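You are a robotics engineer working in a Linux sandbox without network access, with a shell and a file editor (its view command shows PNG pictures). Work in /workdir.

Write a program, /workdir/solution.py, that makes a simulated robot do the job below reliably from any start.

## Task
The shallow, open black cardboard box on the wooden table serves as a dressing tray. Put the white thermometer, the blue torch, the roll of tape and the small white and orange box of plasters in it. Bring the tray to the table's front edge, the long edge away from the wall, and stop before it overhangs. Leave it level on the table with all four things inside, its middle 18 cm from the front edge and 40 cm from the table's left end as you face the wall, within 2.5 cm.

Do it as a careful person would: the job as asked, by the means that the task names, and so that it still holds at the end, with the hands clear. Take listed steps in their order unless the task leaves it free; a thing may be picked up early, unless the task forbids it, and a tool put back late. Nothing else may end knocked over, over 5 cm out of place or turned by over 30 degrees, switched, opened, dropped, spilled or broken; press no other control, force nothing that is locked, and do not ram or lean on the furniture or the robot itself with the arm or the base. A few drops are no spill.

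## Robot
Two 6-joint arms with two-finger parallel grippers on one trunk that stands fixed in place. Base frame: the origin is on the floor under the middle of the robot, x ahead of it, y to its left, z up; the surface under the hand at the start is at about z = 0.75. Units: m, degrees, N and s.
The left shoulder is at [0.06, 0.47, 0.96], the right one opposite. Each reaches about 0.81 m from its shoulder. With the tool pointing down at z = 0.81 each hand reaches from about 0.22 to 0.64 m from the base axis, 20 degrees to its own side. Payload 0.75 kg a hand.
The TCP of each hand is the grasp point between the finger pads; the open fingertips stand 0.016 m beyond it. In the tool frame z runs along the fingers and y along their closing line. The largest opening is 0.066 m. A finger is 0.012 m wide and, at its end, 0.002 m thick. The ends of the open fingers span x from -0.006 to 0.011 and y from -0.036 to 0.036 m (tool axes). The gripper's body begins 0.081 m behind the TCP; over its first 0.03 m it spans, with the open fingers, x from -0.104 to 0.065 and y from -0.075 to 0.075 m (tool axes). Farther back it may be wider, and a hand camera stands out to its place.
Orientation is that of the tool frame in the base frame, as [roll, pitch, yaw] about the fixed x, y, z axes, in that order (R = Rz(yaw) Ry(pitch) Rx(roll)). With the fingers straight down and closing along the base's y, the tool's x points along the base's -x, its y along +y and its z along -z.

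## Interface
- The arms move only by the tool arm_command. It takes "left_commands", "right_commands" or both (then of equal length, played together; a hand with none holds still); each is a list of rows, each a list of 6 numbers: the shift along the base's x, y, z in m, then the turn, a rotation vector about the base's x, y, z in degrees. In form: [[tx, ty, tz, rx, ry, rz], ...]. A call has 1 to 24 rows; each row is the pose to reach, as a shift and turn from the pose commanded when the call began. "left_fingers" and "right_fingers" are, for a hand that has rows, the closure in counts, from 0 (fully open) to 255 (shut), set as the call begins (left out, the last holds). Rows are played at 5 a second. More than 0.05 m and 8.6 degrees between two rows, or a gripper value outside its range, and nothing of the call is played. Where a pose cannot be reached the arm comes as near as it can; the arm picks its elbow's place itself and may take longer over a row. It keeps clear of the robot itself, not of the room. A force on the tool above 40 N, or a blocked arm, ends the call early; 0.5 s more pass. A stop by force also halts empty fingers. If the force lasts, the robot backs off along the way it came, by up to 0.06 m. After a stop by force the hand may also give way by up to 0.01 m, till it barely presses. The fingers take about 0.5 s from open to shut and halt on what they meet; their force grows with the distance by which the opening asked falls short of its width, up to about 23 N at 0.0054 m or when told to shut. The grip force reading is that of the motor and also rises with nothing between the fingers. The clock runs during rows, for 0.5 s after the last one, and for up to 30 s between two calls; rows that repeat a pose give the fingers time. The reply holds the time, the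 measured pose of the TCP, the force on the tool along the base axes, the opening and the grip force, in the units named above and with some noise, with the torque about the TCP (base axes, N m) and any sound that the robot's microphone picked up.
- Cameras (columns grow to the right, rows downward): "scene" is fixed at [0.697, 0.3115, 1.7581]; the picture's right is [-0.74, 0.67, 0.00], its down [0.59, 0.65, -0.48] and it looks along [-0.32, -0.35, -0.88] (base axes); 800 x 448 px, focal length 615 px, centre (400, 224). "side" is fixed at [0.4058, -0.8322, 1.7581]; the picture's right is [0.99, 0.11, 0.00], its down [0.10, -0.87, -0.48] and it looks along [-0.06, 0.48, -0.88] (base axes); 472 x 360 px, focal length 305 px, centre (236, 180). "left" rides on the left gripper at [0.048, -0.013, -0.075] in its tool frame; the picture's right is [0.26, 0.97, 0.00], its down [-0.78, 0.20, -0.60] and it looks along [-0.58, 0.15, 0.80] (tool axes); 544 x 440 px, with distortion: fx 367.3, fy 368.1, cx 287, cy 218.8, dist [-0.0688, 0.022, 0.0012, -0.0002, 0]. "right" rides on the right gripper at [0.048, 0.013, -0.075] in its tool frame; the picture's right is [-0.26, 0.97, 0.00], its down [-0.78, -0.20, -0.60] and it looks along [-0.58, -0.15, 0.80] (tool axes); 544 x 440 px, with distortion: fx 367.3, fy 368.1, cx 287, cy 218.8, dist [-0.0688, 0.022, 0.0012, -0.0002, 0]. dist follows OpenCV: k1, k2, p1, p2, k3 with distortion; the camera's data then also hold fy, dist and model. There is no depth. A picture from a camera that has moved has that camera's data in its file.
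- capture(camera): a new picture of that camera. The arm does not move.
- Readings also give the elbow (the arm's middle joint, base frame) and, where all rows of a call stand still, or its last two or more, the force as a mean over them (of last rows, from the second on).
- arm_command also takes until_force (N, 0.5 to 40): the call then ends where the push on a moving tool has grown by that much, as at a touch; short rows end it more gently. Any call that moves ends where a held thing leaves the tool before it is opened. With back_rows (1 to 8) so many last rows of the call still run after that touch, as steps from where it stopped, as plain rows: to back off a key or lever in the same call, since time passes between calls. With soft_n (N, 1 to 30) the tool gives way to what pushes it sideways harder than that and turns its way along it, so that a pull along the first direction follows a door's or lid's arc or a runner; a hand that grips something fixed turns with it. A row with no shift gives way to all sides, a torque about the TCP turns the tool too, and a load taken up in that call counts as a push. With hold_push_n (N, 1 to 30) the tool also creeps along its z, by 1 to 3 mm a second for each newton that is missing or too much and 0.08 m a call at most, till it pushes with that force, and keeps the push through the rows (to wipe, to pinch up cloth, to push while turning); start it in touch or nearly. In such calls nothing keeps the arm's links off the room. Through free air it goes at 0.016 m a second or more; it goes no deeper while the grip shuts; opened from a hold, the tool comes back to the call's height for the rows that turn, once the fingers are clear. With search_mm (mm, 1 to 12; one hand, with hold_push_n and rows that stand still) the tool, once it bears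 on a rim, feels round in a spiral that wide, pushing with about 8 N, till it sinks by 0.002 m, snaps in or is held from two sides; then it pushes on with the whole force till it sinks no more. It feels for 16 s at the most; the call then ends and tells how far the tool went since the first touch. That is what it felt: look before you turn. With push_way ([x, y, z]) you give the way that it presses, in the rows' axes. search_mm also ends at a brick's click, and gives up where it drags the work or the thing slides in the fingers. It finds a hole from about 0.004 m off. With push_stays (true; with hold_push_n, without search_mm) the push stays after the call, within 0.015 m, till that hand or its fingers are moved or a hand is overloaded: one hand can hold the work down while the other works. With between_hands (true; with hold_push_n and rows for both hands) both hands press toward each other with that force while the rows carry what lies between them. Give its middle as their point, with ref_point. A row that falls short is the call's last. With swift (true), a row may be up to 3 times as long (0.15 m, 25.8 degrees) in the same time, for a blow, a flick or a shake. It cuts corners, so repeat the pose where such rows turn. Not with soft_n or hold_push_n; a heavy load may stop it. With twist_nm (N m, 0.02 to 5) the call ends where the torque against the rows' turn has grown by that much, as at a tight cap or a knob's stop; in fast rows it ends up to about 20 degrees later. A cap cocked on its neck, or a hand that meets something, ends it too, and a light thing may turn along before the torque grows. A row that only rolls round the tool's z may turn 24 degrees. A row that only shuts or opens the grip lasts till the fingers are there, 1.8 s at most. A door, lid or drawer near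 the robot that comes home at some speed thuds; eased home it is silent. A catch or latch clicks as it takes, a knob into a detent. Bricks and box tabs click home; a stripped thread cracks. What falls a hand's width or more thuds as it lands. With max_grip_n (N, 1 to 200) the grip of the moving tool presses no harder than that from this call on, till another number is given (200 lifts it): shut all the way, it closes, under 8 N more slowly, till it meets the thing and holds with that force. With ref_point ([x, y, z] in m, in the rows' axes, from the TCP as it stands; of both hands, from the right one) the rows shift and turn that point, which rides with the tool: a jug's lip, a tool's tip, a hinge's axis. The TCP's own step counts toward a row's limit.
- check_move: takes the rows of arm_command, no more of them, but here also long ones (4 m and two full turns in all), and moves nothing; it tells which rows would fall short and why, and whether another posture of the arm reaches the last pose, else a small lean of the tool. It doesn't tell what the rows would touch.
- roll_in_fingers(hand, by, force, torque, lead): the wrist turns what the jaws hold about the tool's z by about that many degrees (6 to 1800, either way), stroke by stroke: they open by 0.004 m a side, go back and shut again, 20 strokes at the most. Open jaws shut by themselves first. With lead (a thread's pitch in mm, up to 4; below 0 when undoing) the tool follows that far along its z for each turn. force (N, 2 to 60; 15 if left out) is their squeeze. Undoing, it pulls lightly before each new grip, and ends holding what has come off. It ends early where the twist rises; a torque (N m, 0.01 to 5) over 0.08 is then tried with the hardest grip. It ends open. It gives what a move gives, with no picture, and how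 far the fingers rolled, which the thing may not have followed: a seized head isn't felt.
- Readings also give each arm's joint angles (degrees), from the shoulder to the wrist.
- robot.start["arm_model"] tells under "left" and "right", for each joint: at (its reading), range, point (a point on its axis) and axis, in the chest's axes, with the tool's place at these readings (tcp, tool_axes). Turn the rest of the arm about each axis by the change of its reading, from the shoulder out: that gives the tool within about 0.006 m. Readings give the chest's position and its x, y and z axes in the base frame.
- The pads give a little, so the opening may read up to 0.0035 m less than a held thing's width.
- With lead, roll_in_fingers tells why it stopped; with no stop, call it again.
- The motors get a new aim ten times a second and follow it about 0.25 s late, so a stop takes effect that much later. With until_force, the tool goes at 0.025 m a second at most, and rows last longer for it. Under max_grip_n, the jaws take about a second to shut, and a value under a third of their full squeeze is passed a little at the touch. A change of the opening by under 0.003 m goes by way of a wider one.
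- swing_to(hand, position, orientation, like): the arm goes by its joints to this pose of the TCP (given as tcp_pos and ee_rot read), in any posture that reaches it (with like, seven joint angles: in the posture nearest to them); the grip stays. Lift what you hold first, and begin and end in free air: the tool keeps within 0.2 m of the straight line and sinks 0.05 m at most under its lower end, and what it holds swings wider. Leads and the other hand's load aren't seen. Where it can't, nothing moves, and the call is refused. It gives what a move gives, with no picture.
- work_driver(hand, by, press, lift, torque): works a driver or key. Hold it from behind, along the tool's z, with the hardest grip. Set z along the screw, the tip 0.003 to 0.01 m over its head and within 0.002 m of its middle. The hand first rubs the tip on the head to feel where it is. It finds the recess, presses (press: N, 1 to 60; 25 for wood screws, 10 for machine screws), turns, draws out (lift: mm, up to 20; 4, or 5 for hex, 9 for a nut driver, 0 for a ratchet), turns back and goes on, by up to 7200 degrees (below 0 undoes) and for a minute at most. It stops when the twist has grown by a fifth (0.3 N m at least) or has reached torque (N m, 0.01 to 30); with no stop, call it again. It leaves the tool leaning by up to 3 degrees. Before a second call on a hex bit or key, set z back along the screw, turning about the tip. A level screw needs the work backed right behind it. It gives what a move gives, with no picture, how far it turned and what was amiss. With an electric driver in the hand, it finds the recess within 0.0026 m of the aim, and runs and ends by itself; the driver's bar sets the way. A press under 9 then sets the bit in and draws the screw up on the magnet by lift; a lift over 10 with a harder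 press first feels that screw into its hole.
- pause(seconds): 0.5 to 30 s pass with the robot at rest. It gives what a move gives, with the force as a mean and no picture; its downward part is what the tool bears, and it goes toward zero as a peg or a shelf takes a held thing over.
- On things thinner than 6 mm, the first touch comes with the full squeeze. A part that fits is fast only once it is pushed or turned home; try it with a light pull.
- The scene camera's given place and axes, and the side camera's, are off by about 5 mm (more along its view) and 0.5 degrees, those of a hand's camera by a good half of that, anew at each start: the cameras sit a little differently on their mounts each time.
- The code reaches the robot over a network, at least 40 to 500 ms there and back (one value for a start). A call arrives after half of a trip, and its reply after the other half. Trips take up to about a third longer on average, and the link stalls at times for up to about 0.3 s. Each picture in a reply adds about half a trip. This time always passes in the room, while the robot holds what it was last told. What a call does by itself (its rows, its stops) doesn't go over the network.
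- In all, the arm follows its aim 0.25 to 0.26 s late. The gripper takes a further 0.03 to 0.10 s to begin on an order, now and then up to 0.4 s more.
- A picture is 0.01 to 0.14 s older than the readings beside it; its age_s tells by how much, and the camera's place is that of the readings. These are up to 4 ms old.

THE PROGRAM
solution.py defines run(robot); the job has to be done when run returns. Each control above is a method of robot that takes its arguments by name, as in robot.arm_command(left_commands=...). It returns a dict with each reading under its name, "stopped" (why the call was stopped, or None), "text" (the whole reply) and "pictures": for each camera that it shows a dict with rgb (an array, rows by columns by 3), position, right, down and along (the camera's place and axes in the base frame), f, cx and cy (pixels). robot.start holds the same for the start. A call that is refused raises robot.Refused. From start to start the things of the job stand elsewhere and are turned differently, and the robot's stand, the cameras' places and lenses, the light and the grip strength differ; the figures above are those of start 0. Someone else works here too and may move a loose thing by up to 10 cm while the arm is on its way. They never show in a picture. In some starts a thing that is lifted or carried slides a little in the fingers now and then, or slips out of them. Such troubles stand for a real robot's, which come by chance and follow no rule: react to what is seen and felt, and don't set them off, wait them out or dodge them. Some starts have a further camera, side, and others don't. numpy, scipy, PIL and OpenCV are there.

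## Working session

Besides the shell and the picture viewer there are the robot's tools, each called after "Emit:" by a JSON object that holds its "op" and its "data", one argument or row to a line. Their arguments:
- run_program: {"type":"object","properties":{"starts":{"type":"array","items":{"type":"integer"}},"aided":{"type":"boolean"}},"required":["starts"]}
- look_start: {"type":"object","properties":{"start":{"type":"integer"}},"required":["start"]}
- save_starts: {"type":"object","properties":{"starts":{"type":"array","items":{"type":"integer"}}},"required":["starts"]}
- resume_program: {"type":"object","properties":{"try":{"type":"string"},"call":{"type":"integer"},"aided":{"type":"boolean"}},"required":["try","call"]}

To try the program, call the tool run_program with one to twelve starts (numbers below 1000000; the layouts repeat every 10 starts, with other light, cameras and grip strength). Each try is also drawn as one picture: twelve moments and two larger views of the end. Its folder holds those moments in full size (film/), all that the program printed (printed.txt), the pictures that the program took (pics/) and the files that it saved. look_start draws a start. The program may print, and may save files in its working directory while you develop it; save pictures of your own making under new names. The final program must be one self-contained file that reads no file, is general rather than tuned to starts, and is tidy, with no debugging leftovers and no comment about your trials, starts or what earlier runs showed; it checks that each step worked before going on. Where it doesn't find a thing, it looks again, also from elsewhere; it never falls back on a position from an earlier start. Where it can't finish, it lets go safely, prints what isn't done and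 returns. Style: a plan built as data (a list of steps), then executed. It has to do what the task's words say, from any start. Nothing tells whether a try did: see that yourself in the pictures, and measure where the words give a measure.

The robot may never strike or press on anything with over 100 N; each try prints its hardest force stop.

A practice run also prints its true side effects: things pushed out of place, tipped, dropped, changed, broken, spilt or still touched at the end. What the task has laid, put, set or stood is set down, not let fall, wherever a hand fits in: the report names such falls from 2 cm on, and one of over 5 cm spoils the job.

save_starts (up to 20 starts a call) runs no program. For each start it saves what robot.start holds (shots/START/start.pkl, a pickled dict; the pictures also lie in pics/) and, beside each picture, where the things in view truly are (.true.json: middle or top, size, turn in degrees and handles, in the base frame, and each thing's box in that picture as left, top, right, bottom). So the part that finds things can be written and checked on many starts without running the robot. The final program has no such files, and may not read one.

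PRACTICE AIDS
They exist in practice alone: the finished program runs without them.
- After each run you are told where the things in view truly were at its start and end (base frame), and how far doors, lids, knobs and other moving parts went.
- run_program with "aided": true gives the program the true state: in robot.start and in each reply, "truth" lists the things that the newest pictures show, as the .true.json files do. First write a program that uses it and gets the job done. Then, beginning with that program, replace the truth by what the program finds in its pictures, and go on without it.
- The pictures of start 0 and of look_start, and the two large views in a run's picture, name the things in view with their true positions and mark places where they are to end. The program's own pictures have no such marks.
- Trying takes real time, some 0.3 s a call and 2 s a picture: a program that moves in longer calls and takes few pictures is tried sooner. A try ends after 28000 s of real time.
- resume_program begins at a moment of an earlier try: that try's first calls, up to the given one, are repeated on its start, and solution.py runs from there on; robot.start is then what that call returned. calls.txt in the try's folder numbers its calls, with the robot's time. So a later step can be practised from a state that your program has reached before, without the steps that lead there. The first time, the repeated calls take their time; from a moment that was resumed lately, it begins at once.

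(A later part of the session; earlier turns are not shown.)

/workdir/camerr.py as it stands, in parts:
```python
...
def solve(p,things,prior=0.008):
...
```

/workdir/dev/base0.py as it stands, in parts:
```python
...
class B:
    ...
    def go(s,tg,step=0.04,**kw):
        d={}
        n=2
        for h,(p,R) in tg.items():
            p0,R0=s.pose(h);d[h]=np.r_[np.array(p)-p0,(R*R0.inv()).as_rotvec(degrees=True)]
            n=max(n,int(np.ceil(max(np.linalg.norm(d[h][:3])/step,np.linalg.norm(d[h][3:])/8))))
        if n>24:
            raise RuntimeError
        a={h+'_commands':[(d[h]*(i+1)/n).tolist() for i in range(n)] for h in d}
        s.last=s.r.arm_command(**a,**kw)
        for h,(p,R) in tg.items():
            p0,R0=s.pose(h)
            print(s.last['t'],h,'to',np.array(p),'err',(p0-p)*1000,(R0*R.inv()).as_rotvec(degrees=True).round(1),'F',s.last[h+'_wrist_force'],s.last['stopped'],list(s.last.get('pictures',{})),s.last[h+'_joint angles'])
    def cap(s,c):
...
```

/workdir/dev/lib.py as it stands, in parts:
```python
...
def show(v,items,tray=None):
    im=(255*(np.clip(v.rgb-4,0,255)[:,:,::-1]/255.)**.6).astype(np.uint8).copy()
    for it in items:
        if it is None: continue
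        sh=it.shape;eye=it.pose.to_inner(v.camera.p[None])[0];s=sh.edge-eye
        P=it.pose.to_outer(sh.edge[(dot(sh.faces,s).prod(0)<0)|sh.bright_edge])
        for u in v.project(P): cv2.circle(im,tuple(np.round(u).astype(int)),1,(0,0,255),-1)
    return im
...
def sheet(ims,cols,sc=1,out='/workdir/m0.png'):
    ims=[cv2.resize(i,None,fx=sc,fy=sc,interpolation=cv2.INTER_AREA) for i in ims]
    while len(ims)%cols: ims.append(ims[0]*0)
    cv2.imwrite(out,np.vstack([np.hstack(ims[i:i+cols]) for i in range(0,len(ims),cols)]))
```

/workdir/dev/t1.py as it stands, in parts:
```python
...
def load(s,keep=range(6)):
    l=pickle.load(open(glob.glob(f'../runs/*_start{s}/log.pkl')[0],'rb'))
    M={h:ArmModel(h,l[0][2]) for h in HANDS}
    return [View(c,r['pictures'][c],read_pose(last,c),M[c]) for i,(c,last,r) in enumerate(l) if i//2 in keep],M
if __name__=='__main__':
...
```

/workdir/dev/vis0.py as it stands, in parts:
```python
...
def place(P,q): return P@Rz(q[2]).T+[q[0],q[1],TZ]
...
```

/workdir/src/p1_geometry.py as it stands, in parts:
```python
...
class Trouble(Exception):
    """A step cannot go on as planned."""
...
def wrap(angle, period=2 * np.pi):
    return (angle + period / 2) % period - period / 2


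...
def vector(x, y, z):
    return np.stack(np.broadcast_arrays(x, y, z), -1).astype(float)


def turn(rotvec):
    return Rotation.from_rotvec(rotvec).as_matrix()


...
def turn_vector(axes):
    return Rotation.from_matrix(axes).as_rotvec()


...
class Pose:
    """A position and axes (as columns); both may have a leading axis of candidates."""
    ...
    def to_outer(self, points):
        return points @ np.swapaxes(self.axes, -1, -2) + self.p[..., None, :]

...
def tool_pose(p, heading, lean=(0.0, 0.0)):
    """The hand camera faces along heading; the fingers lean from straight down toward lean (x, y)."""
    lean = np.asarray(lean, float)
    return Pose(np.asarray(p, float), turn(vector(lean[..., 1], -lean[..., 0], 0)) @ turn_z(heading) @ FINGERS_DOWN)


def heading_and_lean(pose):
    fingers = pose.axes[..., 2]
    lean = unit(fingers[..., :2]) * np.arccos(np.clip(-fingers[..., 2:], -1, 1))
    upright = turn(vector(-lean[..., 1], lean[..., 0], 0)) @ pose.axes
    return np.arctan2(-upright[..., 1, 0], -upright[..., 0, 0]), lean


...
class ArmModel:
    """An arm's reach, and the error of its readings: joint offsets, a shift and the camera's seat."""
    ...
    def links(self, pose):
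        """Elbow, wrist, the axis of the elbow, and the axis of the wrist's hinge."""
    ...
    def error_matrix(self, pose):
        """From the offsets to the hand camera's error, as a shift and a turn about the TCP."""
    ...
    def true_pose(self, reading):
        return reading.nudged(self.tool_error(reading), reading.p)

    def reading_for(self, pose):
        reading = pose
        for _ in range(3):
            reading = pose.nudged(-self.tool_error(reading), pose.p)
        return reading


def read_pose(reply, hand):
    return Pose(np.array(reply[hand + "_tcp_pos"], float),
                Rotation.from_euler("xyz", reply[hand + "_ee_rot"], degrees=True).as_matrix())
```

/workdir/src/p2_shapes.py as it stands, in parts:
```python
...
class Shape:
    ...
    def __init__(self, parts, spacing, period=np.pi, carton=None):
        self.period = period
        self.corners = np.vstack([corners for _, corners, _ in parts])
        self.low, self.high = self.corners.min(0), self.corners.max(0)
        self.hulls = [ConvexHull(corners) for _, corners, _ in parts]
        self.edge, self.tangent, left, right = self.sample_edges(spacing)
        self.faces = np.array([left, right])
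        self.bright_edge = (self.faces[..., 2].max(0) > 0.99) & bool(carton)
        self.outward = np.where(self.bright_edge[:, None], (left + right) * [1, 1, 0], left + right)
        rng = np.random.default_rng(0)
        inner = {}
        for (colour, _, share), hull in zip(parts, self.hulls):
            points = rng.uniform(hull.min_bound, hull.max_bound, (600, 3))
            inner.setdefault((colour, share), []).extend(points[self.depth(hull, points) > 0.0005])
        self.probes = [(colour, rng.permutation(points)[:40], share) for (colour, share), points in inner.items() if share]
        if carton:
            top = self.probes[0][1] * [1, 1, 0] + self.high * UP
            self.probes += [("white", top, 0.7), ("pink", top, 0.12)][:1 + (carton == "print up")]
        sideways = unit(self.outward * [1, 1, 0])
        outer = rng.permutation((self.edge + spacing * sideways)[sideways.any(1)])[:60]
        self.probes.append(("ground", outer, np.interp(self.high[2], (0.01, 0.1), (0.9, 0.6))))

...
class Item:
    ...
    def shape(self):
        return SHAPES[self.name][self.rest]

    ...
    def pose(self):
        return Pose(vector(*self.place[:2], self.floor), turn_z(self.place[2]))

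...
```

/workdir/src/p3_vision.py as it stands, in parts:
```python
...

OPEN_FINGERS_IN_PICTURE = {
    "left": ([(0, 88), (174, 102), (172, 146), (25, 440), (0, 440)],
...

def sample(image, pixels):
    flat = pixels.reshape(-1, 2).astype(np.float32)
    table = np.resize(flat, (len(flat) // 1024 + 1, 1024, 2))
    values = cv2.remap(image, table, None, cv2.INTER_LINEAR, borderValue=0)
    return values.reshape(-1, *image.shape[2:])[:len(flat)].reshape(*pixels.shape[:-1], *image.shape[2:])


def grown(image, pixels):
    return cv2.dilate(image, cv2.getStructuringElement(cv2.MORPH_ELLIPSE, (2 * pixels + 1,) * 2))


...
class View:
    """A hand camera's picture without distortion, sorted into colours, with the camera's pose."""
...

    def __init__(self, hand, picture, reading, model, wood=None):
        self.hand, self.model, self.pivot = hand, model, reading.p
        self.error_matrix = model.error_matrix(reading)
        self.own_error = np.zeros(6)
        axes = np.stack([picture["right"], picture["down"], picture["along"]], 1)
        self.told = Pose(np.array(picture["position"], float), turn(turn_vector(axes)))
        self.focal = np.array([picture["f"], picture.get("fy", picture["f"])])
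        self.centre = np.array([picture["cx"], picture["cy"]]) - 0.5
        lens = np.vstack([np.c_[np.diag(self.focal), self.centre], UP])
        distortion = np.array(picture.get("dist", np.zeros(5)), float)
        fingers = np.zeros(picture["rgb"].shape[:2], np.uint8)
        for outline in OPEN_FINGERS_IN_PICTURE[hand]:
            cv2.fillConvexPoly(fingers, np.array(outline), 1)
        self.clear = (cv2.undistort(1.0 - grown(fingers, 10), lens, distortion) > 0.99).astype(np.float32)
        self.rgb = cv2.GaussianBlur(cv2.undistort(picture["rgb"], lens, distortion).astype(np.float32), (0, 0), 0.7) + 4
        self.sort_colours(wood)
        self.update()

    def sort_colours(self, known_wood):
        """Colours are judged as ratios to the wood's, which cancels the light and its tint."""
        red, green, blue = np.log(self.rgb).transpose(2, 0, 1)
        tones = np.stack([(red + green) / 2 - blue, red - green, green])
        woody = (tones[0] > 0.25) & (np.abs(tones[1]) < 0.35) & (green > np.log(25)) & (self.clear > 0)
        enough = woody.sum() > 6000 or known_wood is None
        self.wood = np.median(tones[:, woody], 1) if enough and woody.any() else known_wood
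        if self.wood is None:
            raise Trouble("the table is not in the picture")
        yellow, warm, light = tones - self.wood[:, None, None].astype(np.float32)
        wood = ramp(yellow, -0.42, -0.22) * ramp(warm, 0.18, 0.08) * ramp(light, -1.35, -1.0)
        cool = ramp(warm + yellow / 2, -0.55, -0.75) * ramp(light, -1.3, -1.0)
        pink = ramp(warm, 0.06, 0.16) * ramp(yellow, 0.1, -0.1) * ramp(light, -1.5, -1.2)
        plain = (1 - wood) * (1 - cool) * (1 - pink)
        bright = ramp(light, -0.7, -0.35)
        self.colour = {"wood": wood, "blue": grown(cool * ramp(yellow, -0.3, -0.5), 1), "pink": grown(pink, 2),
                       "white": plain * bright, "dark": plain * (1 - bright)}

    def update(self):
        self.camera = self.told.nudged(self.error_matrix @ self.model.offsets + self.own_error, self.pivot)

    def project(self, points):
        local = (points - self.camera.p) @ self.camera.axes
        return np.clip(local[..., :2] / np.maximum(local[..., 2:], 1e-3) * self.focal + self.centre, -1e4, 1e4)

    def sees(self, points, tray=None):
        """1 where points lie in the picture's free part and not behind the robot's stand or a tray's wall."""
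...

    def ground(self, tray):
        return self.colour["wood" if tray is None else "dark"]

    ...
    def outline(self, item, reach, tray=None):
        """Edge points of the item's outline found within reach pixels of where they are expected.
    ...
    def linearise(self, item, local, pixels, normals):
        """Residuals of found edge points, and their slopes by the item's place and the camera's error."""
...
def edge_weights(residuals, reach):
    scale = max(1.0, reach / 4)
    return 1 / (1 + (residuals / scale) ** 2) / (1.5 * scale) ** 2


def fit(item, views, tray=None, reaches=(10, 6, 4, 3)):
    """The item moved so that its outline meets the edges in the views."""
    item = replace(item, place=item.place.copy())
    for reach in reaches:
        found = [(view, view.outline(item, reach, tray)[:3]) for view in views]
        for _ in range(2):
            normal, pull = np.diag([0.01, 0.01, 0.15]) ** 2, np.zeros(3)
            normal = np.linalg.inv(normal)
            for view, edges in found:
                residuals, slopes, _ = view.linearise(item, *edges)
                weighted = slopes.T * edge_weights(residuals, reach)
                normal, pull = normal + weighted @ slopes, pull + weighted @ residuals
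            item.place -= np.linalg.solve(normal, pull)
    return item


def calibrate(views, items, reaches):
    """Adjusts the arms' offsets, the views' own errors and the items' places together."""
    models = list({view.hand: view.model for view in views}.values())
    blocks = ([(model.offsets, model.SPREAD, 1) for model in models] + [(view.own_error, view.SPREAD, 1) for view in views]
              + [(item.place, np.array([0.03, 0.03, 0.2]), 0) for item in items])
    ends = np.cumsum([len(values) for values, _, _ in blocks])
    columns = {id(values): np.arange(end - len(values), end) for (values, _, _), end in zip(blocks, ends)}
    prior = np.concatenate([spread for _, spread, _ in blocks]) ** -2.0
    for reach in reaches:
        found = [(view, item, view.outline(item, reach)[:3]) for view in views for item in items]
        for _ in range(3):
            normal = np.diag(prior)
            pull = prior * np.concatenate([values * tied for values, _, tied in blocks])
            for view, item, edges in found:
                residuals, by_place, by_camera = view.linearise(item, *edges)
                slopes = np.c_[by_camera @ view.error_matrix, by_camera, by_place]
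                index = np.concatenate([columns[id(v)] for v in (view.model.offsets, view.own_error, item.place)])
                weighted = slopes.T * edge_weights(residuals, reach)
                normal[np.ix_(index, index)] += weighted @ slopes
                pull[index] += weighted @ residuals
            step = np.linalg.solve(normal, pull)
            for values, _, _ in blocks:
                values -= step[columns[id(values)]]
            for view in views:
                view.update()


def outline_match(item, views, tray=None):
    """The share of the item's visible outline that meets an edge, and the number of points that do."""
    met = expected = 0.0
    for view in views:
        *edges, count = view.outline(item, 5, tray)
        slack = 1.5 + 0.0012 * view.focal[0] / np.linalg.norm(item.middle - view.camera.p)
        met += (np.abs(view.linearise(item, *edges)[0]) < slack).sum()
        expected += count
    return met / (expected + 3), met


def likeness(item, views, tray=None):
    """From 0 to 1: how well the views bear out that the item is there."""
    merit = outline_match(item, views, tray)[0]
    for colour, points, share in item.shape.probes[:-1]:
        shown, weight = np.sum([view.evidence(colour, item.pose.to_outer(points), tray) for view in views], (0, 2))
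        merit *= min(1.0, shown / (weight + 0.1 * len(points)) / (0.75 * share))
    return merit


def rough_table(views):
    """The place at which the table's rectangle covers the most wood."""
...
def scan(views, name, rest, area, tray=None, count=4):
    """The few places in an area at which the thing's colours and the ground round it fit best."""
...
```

View /workdir/m0.png

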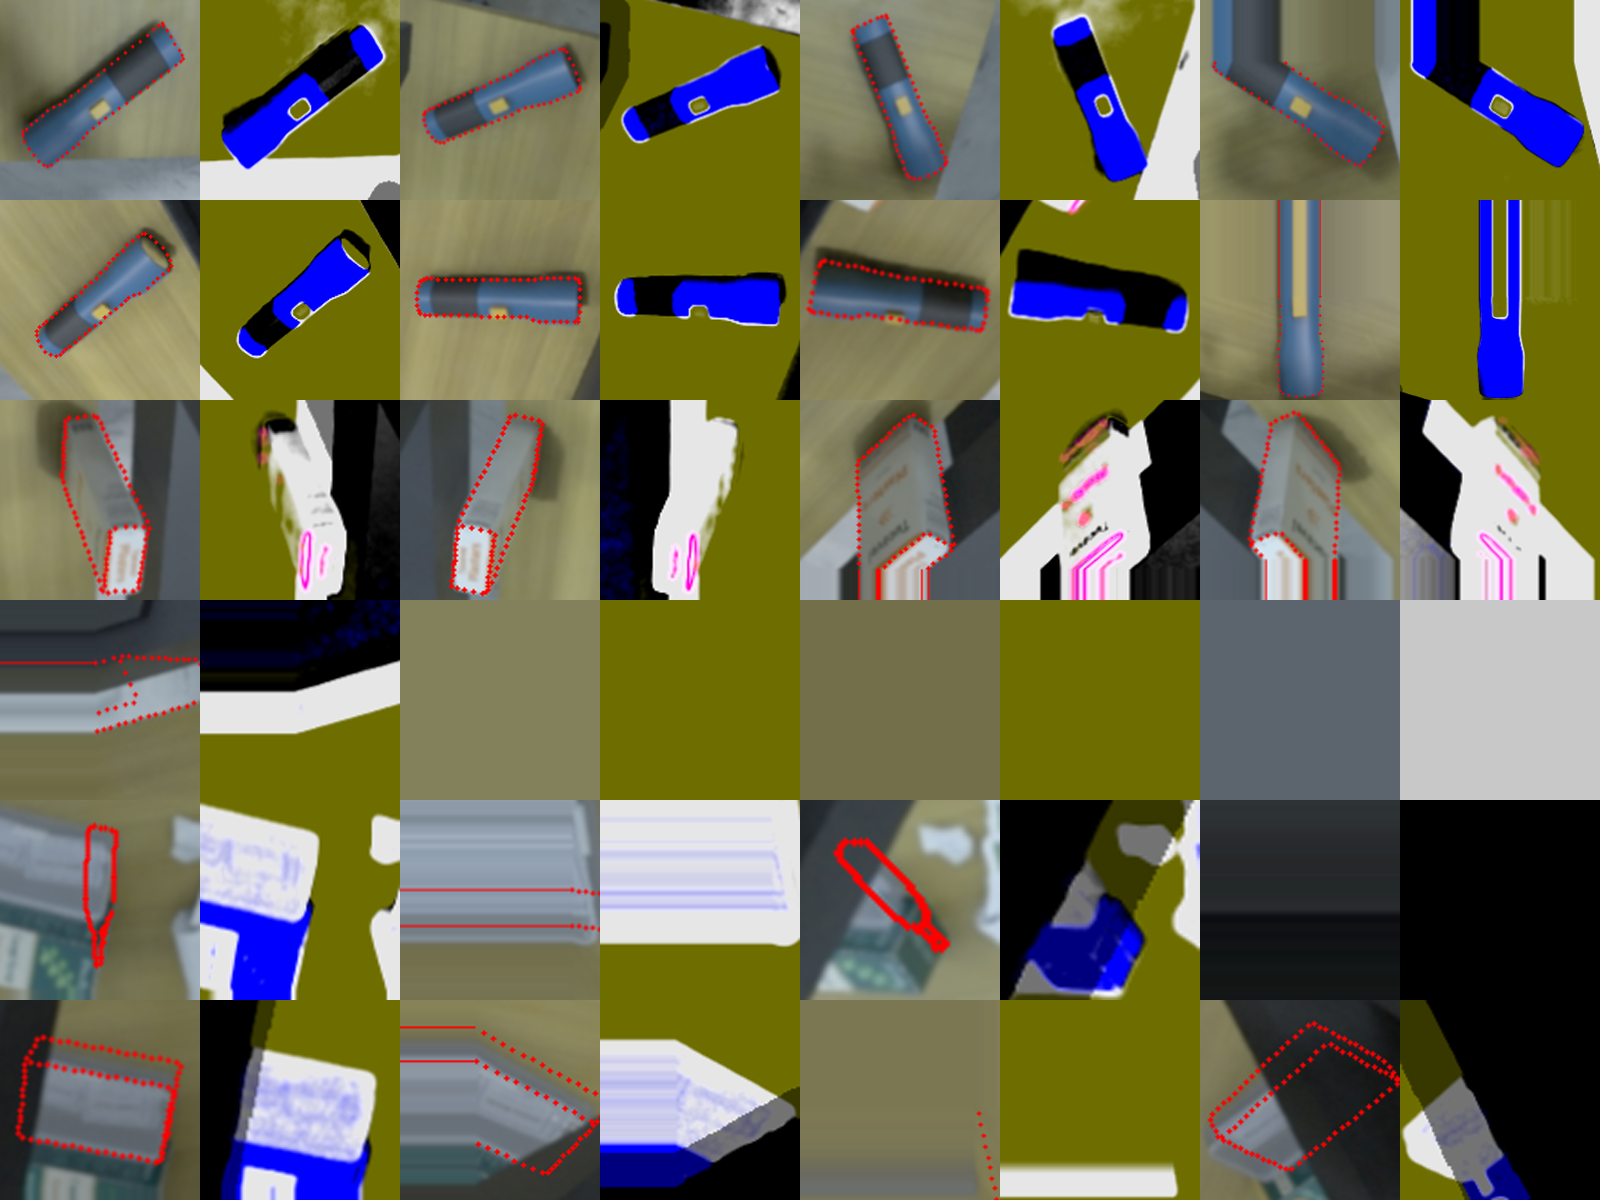

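```bash
cd /workdir; python3 - <<'E'
p=open('src/p2_shapes.py').read()
p=p.replace("np.interp(self.high[2], (0.01, 0.1), (0.9, 0.6))","np.interp(self.high[2], (0.01, 0.03, 0.1), (0.9, 0.6, 0.5))")
p=p.rstrip()+'''


def finger_points():
    """One finger in the tool frame, with its pad at y = 0."""
    depths, *profile = np.array([(-0.016, -0.005, 0.010, 0.003), (0.032, -0.021, 0.021, 0.030),
                                 (0.054, -0.029, 0.033, 0.032), (0.081, -0.022, 0.025, 0.032)]).T
    steps = np.r_[np.linspace(-0.016, 0.032, 6), 0.043, 0.054, 0.067, 0.081]
    back, front, thickness = (np.interp(steps, depths, values) for values in profile)
    return np.vstack([vector(x, y, -steps) for x in (back, front) for y in (0, thickness)])


def palm_points(hand):
    """The underside of the fingers' rail and of the cameras, in the tool frame."""
    rail = itertools.product(np.linspace(-0.025, 0.033, 4), np.linspace(-0.075, 0.075, 13), [-0.081])
    ends = itertools.product((-0.025, 0.004, 0.033), (-0.075, 0.075), (-0.096, -0.112))
    small = [(x, -SIDE[hand] * y, z) for x, z in ((0.048, -0.075), (0.063, -0.085)) for y in (0.002, 0.024)]
    large = [(x, y, z) for x, z in ((-0.06, -0.118), (-0.082, -0.107), (-0.104, -0.096), (-0.122, -0.122))
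             for y in (-0.024, 0, 0.024)]
    return np.array([*rail, *ends, *small, *large])


FINGER = finger_points()
PALM = {hand: palm_points(hand) for hand in HANDS}
FINGERTIPS = np.array([0.0025, 0.0, 0.016])
WIDEST = 0.066


def fingers_at(opening):
    finger = FINGER + vector(0, np.asarray(opening)[..., None] / 2, 0)
    return finger, finger * [1, -1, 1]


'''
open('src/p2_shapes.py','w').write(p)
p=open('src/p3_vision.py').read()
a=p.index('OPEN_FINGERS_IN_PICTURE = {');b=p.index('def sample(')
p=p[:a]+p[b:]
a=p.index('    def __init__(self, hand, picture');b=p.index('    def sort_colours')
p=p[:a]+'''    def __init__(self, picture, reading, model, hiding, wood=None):
        """hiding holds the corners, in the tool frame, of each finger and of anything held."""
        self.model, self.pivot = model, reading.p
        self.error_matrix = model.error_matrix(reading)
        self.own_error = np.zeros(6)
        axes = np.stack([picture["right"], picture["down"], picture["along"]], 1)
        self.camera = self.told = Pose(np.array(picture["position"], float), turn(turn_vector(axes)))
        self.focal = np.array([picture["f"], picture.get("fy", picture["f"])])
        self.centre = np.array([picture["cx"], picture["cy"]]) - 0.5
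        lens = np.vstack([np.c_[np.diag(self.focal), self.centre], UP])
        distortion = np.array(picture.get("dist", np.zeros(5)), float)
        hidden = np.zeros(picture["rgb"].shape[:2], np.uint8)
        for corners in hiding:
            cv2.fillConvexPoly(hidden, cv2.convexHull(self.project(reading.to_outer(corners)).astype(np.int32)), 1)
        in_frame = cv2.undistort(np.ones(hidden.shape), lens, distortion) > 0.99
        self.clear = (in_frame & (grown(hidden, 12) == 0)).astype(np.float32)
        self.rgb = cv2.GaussianBlur(cv2.undistort(picture["rgb"], lens, distortion).astype(np.float32), (0, 0), 0.7) + 4
        self.sort_colours(wood)
        self.update()

'''+p[b:]
p=p.replace("models = list({view.hand: view.model for view in views}.values())","models = list(dict.fromkeys(view.model for view in views))")
a=p.index('def fit(');b=p.index('def calibrate')
p=p[:a]+'''def fit(item, views, tray=None, reaches=(14, 10, 6, 4, 3)):
    """The item moved so that its outline meets the edges in the views."""
    item = replace(item, place=item.place.copy())
    views = [view for view in views if view.sees(item.pose.to_outer(item.shape.corners), tray).any()]
    for reach in reaches:
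        found = [(view, view.outline(item, round(reach * view.closeness(item)), tray)[:3]) for view in views]
        for _ in range(2):
            normal, pull = np.diag(np.array([0.02, 0.02, 0.2]) ** -2), np.zeros(3)
            for view, edges in found:
                residuals, slopes, _ = view.linearise(item, *edges)
                weighted = slopes.T * edge_weights(residuals, reach * view.closeness(item))
                normal, pull = normal + weighted @ slopes, pull + weighted @ residuals
            item.place -= np.linalg.solve(normal, pull)
    return item


'''+p[b:]
p=p.replace('''    def ground(self, tray):''','''    def closeness(self, item):
        return float(np.clip(0.3 / np.linalg.norm(item.middle - self.camera.p), 0.8, 2.5))

    def ground(self, tray):''')
p=p.replace('''        *edges, count = view.outline(item, 5, tray)
        slack = 1.5 + 0.0012 * view.focal[0] / np.linalg.norm(item.middle - view.camera.p)
''','''        slack = 1.5 + 1.5 * view.closeness(item)
        *edges, count = view.outline(item, round(slack) + 2, tray)
''')
p=p.replace("met / (expected + 3), met","met / (expected + 0.08 * len(item.shape.edge)), met")
p=p.replace("in item.shape.probes[:-1]:","in item.shape.probes:").replace("shown / (weight + 0.1 * len(points)) / (0.75 * share)","shown / (weight + 0.2 * len(points)) / (0.7 * share)")
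open('src/p3_vision.py','w').write(p)
E
cd dev; sed -i "s/View(c,r\['pictures'\]\[c\],read_pose(last,c),M\[c\])/View(r['pictures'][c],read_pose(last,c),M[c],fingers_at(last[c+'_gripper_width']))/" t1.py
(python3 t1.py 60 61 62 63 64 > /tmp/a.txt &  python3 t1.py 65 66 67 68 69 > /tmp/b.txt; wait); cat /tmp/a.txt /tmp/b.txt | grep therm; ls ../runs/005_start4
cat > t3.py <<'E'
from t1 import *
l=pickle.load(open('../runs/005_start4/log.pkl','rb'))
ims=[]
for c,last,r in l:
    if c not in HANDS: continue
    try: M=ArmModel(c,pickle.load(open('../shots/4/start.pkl','rb')))
    except Exception as e: print(e)
    v=View(r['pictures'][c],read_pose(last,c),M,fingers_at(last[c+'_gripper_width']))
    im=show(v,[]);cv2.drawContours(im,cv2.findContours(v.clear.astype(np.uint8),cv2.RETR_LIST,cv2.CHAIN_APPROX_NONE)[0],-1,(0,255,0),1);ims.append(im)
for s in (61,65):
  for v in load(s,[2])[0]:
    im=show(v,[]);cv2.drawContours(im,cv2.findContours(v.clear.astype(np.uint8),cv2.RETR_LIST,cv2.CHAIN_APPROX_NONE)[0],-1,(0,255,0),1);ims.append(im)
sheet(ims[-15:],5,.6)
E
python3 t3.py
```

```text
    therm 0.87@0 vs 0.33 lying [ 267. -215.  166.]    torch 0.77@3 vs 0.01 lying [ 318. -643.  -52.]    tape 0.93@0 vs 0.58 on edge [-1. -3. 10.]    plast 0.83@2 vs 0.56 standing [ -1.  -0. -14.]
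    therm 0.90@0 vs 0.02 lying [239.  39. 107.]    torch 0.80@3 vs 0.73 lying [-3.  2.  0.]    tape 0.89@0 vs 0.59 on edge [ 2. -6. 81.]    plast 0.83@0 vs 0.44 standing [ 0.  1. 16.]
    therm 0.88@0 vs 0.32 lying [ 343. -299.  -68.]    torch 0.74@0 vs 0.52 lying [ 8. 17.  0.]    tape 0.85@2 vs 0.63 on edge [-1. -2. -1.]    plast 0.84@1 vs 0.56 lying [ 361. -428.   66.]
    therm 0.94@0 vs 0.18 lying [214.   4. -91.]    torch 0.87@0 vs 0.65 lying [-5. 20.  1.]    tape 0.84@1 vs 0.59 on edge [-1. -1. 49.]    plast 0.85@0 vs 0.31 lying [ 303. -532.  -90.]
    therm 0.83@0 vs 0.19 lying [ 268. -328.   -5.]    torch 0.83@1 vs 0.30 lying [18. 31.  8.]    tape 0.90@1 vs 0.63 on edge [  2.  -3. -16.]    plast 0.82@1 vs 0.46 lying [ 330. -461.   46.]
    therm 0.83@0 vs 0.04 lying [ 295.  -42. -152.]    torch 0.51@1 vs 0.22 lying [ 78. -18. 111.]    tape 0.89@0 vs 0.61 on edge [ -1.  -0. -16.]    plast 0.84@3 vs 0.41 on edge [-224. -407.    4.]
    therm 0.86@0 vs 0.23 lying [272.  70.  68.]    torch 0.79@2 vs 0.11 lying [  52.  -51. -170.]    tape 0.91@1 vs 0.51 on edge [ -1.  -6. -30.]    plast 0.79@0 vs 0.47 lying [-228. -662.  -55.]
    therm 0.70@0 vs 0.20 lying [ 236. -302.  167.]    torch 0.70@0 vs 0.12 lying [-81.   3.  45.]    tape 0.79@0 vs 0.57 on edge [  2.   1. -39.]    plast 0.85@0 vs 0.42 standing [ 9. -8. 35.]
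    therm 0.82@2 vs 0.17 lying [260. -62. -99.]    torch 0.68@0 vs 0.13 lying [ -60.   27. -126.]    tape 0.72@0 vs 0.54 on edge [ 0.  7. 21.]    plast 0.84@0 vs 0.46 on edge [-1. 22.  0.]
    therm 0.84@2 vs 0.06 lying [350. -32.  94.]    torch 0.60@2 vs 0.18 lying [31. 17. 11.]    tape 0.77@0 vs 0.58 on edge [ -3.  -0. -68.]    plast 0.66@3 vs 0.43 standing [-28. -24.  86.]
calls.txt
film
film.png
log.pkl
pics
printed.txt
solution.py
```

View /workdir/m0.png

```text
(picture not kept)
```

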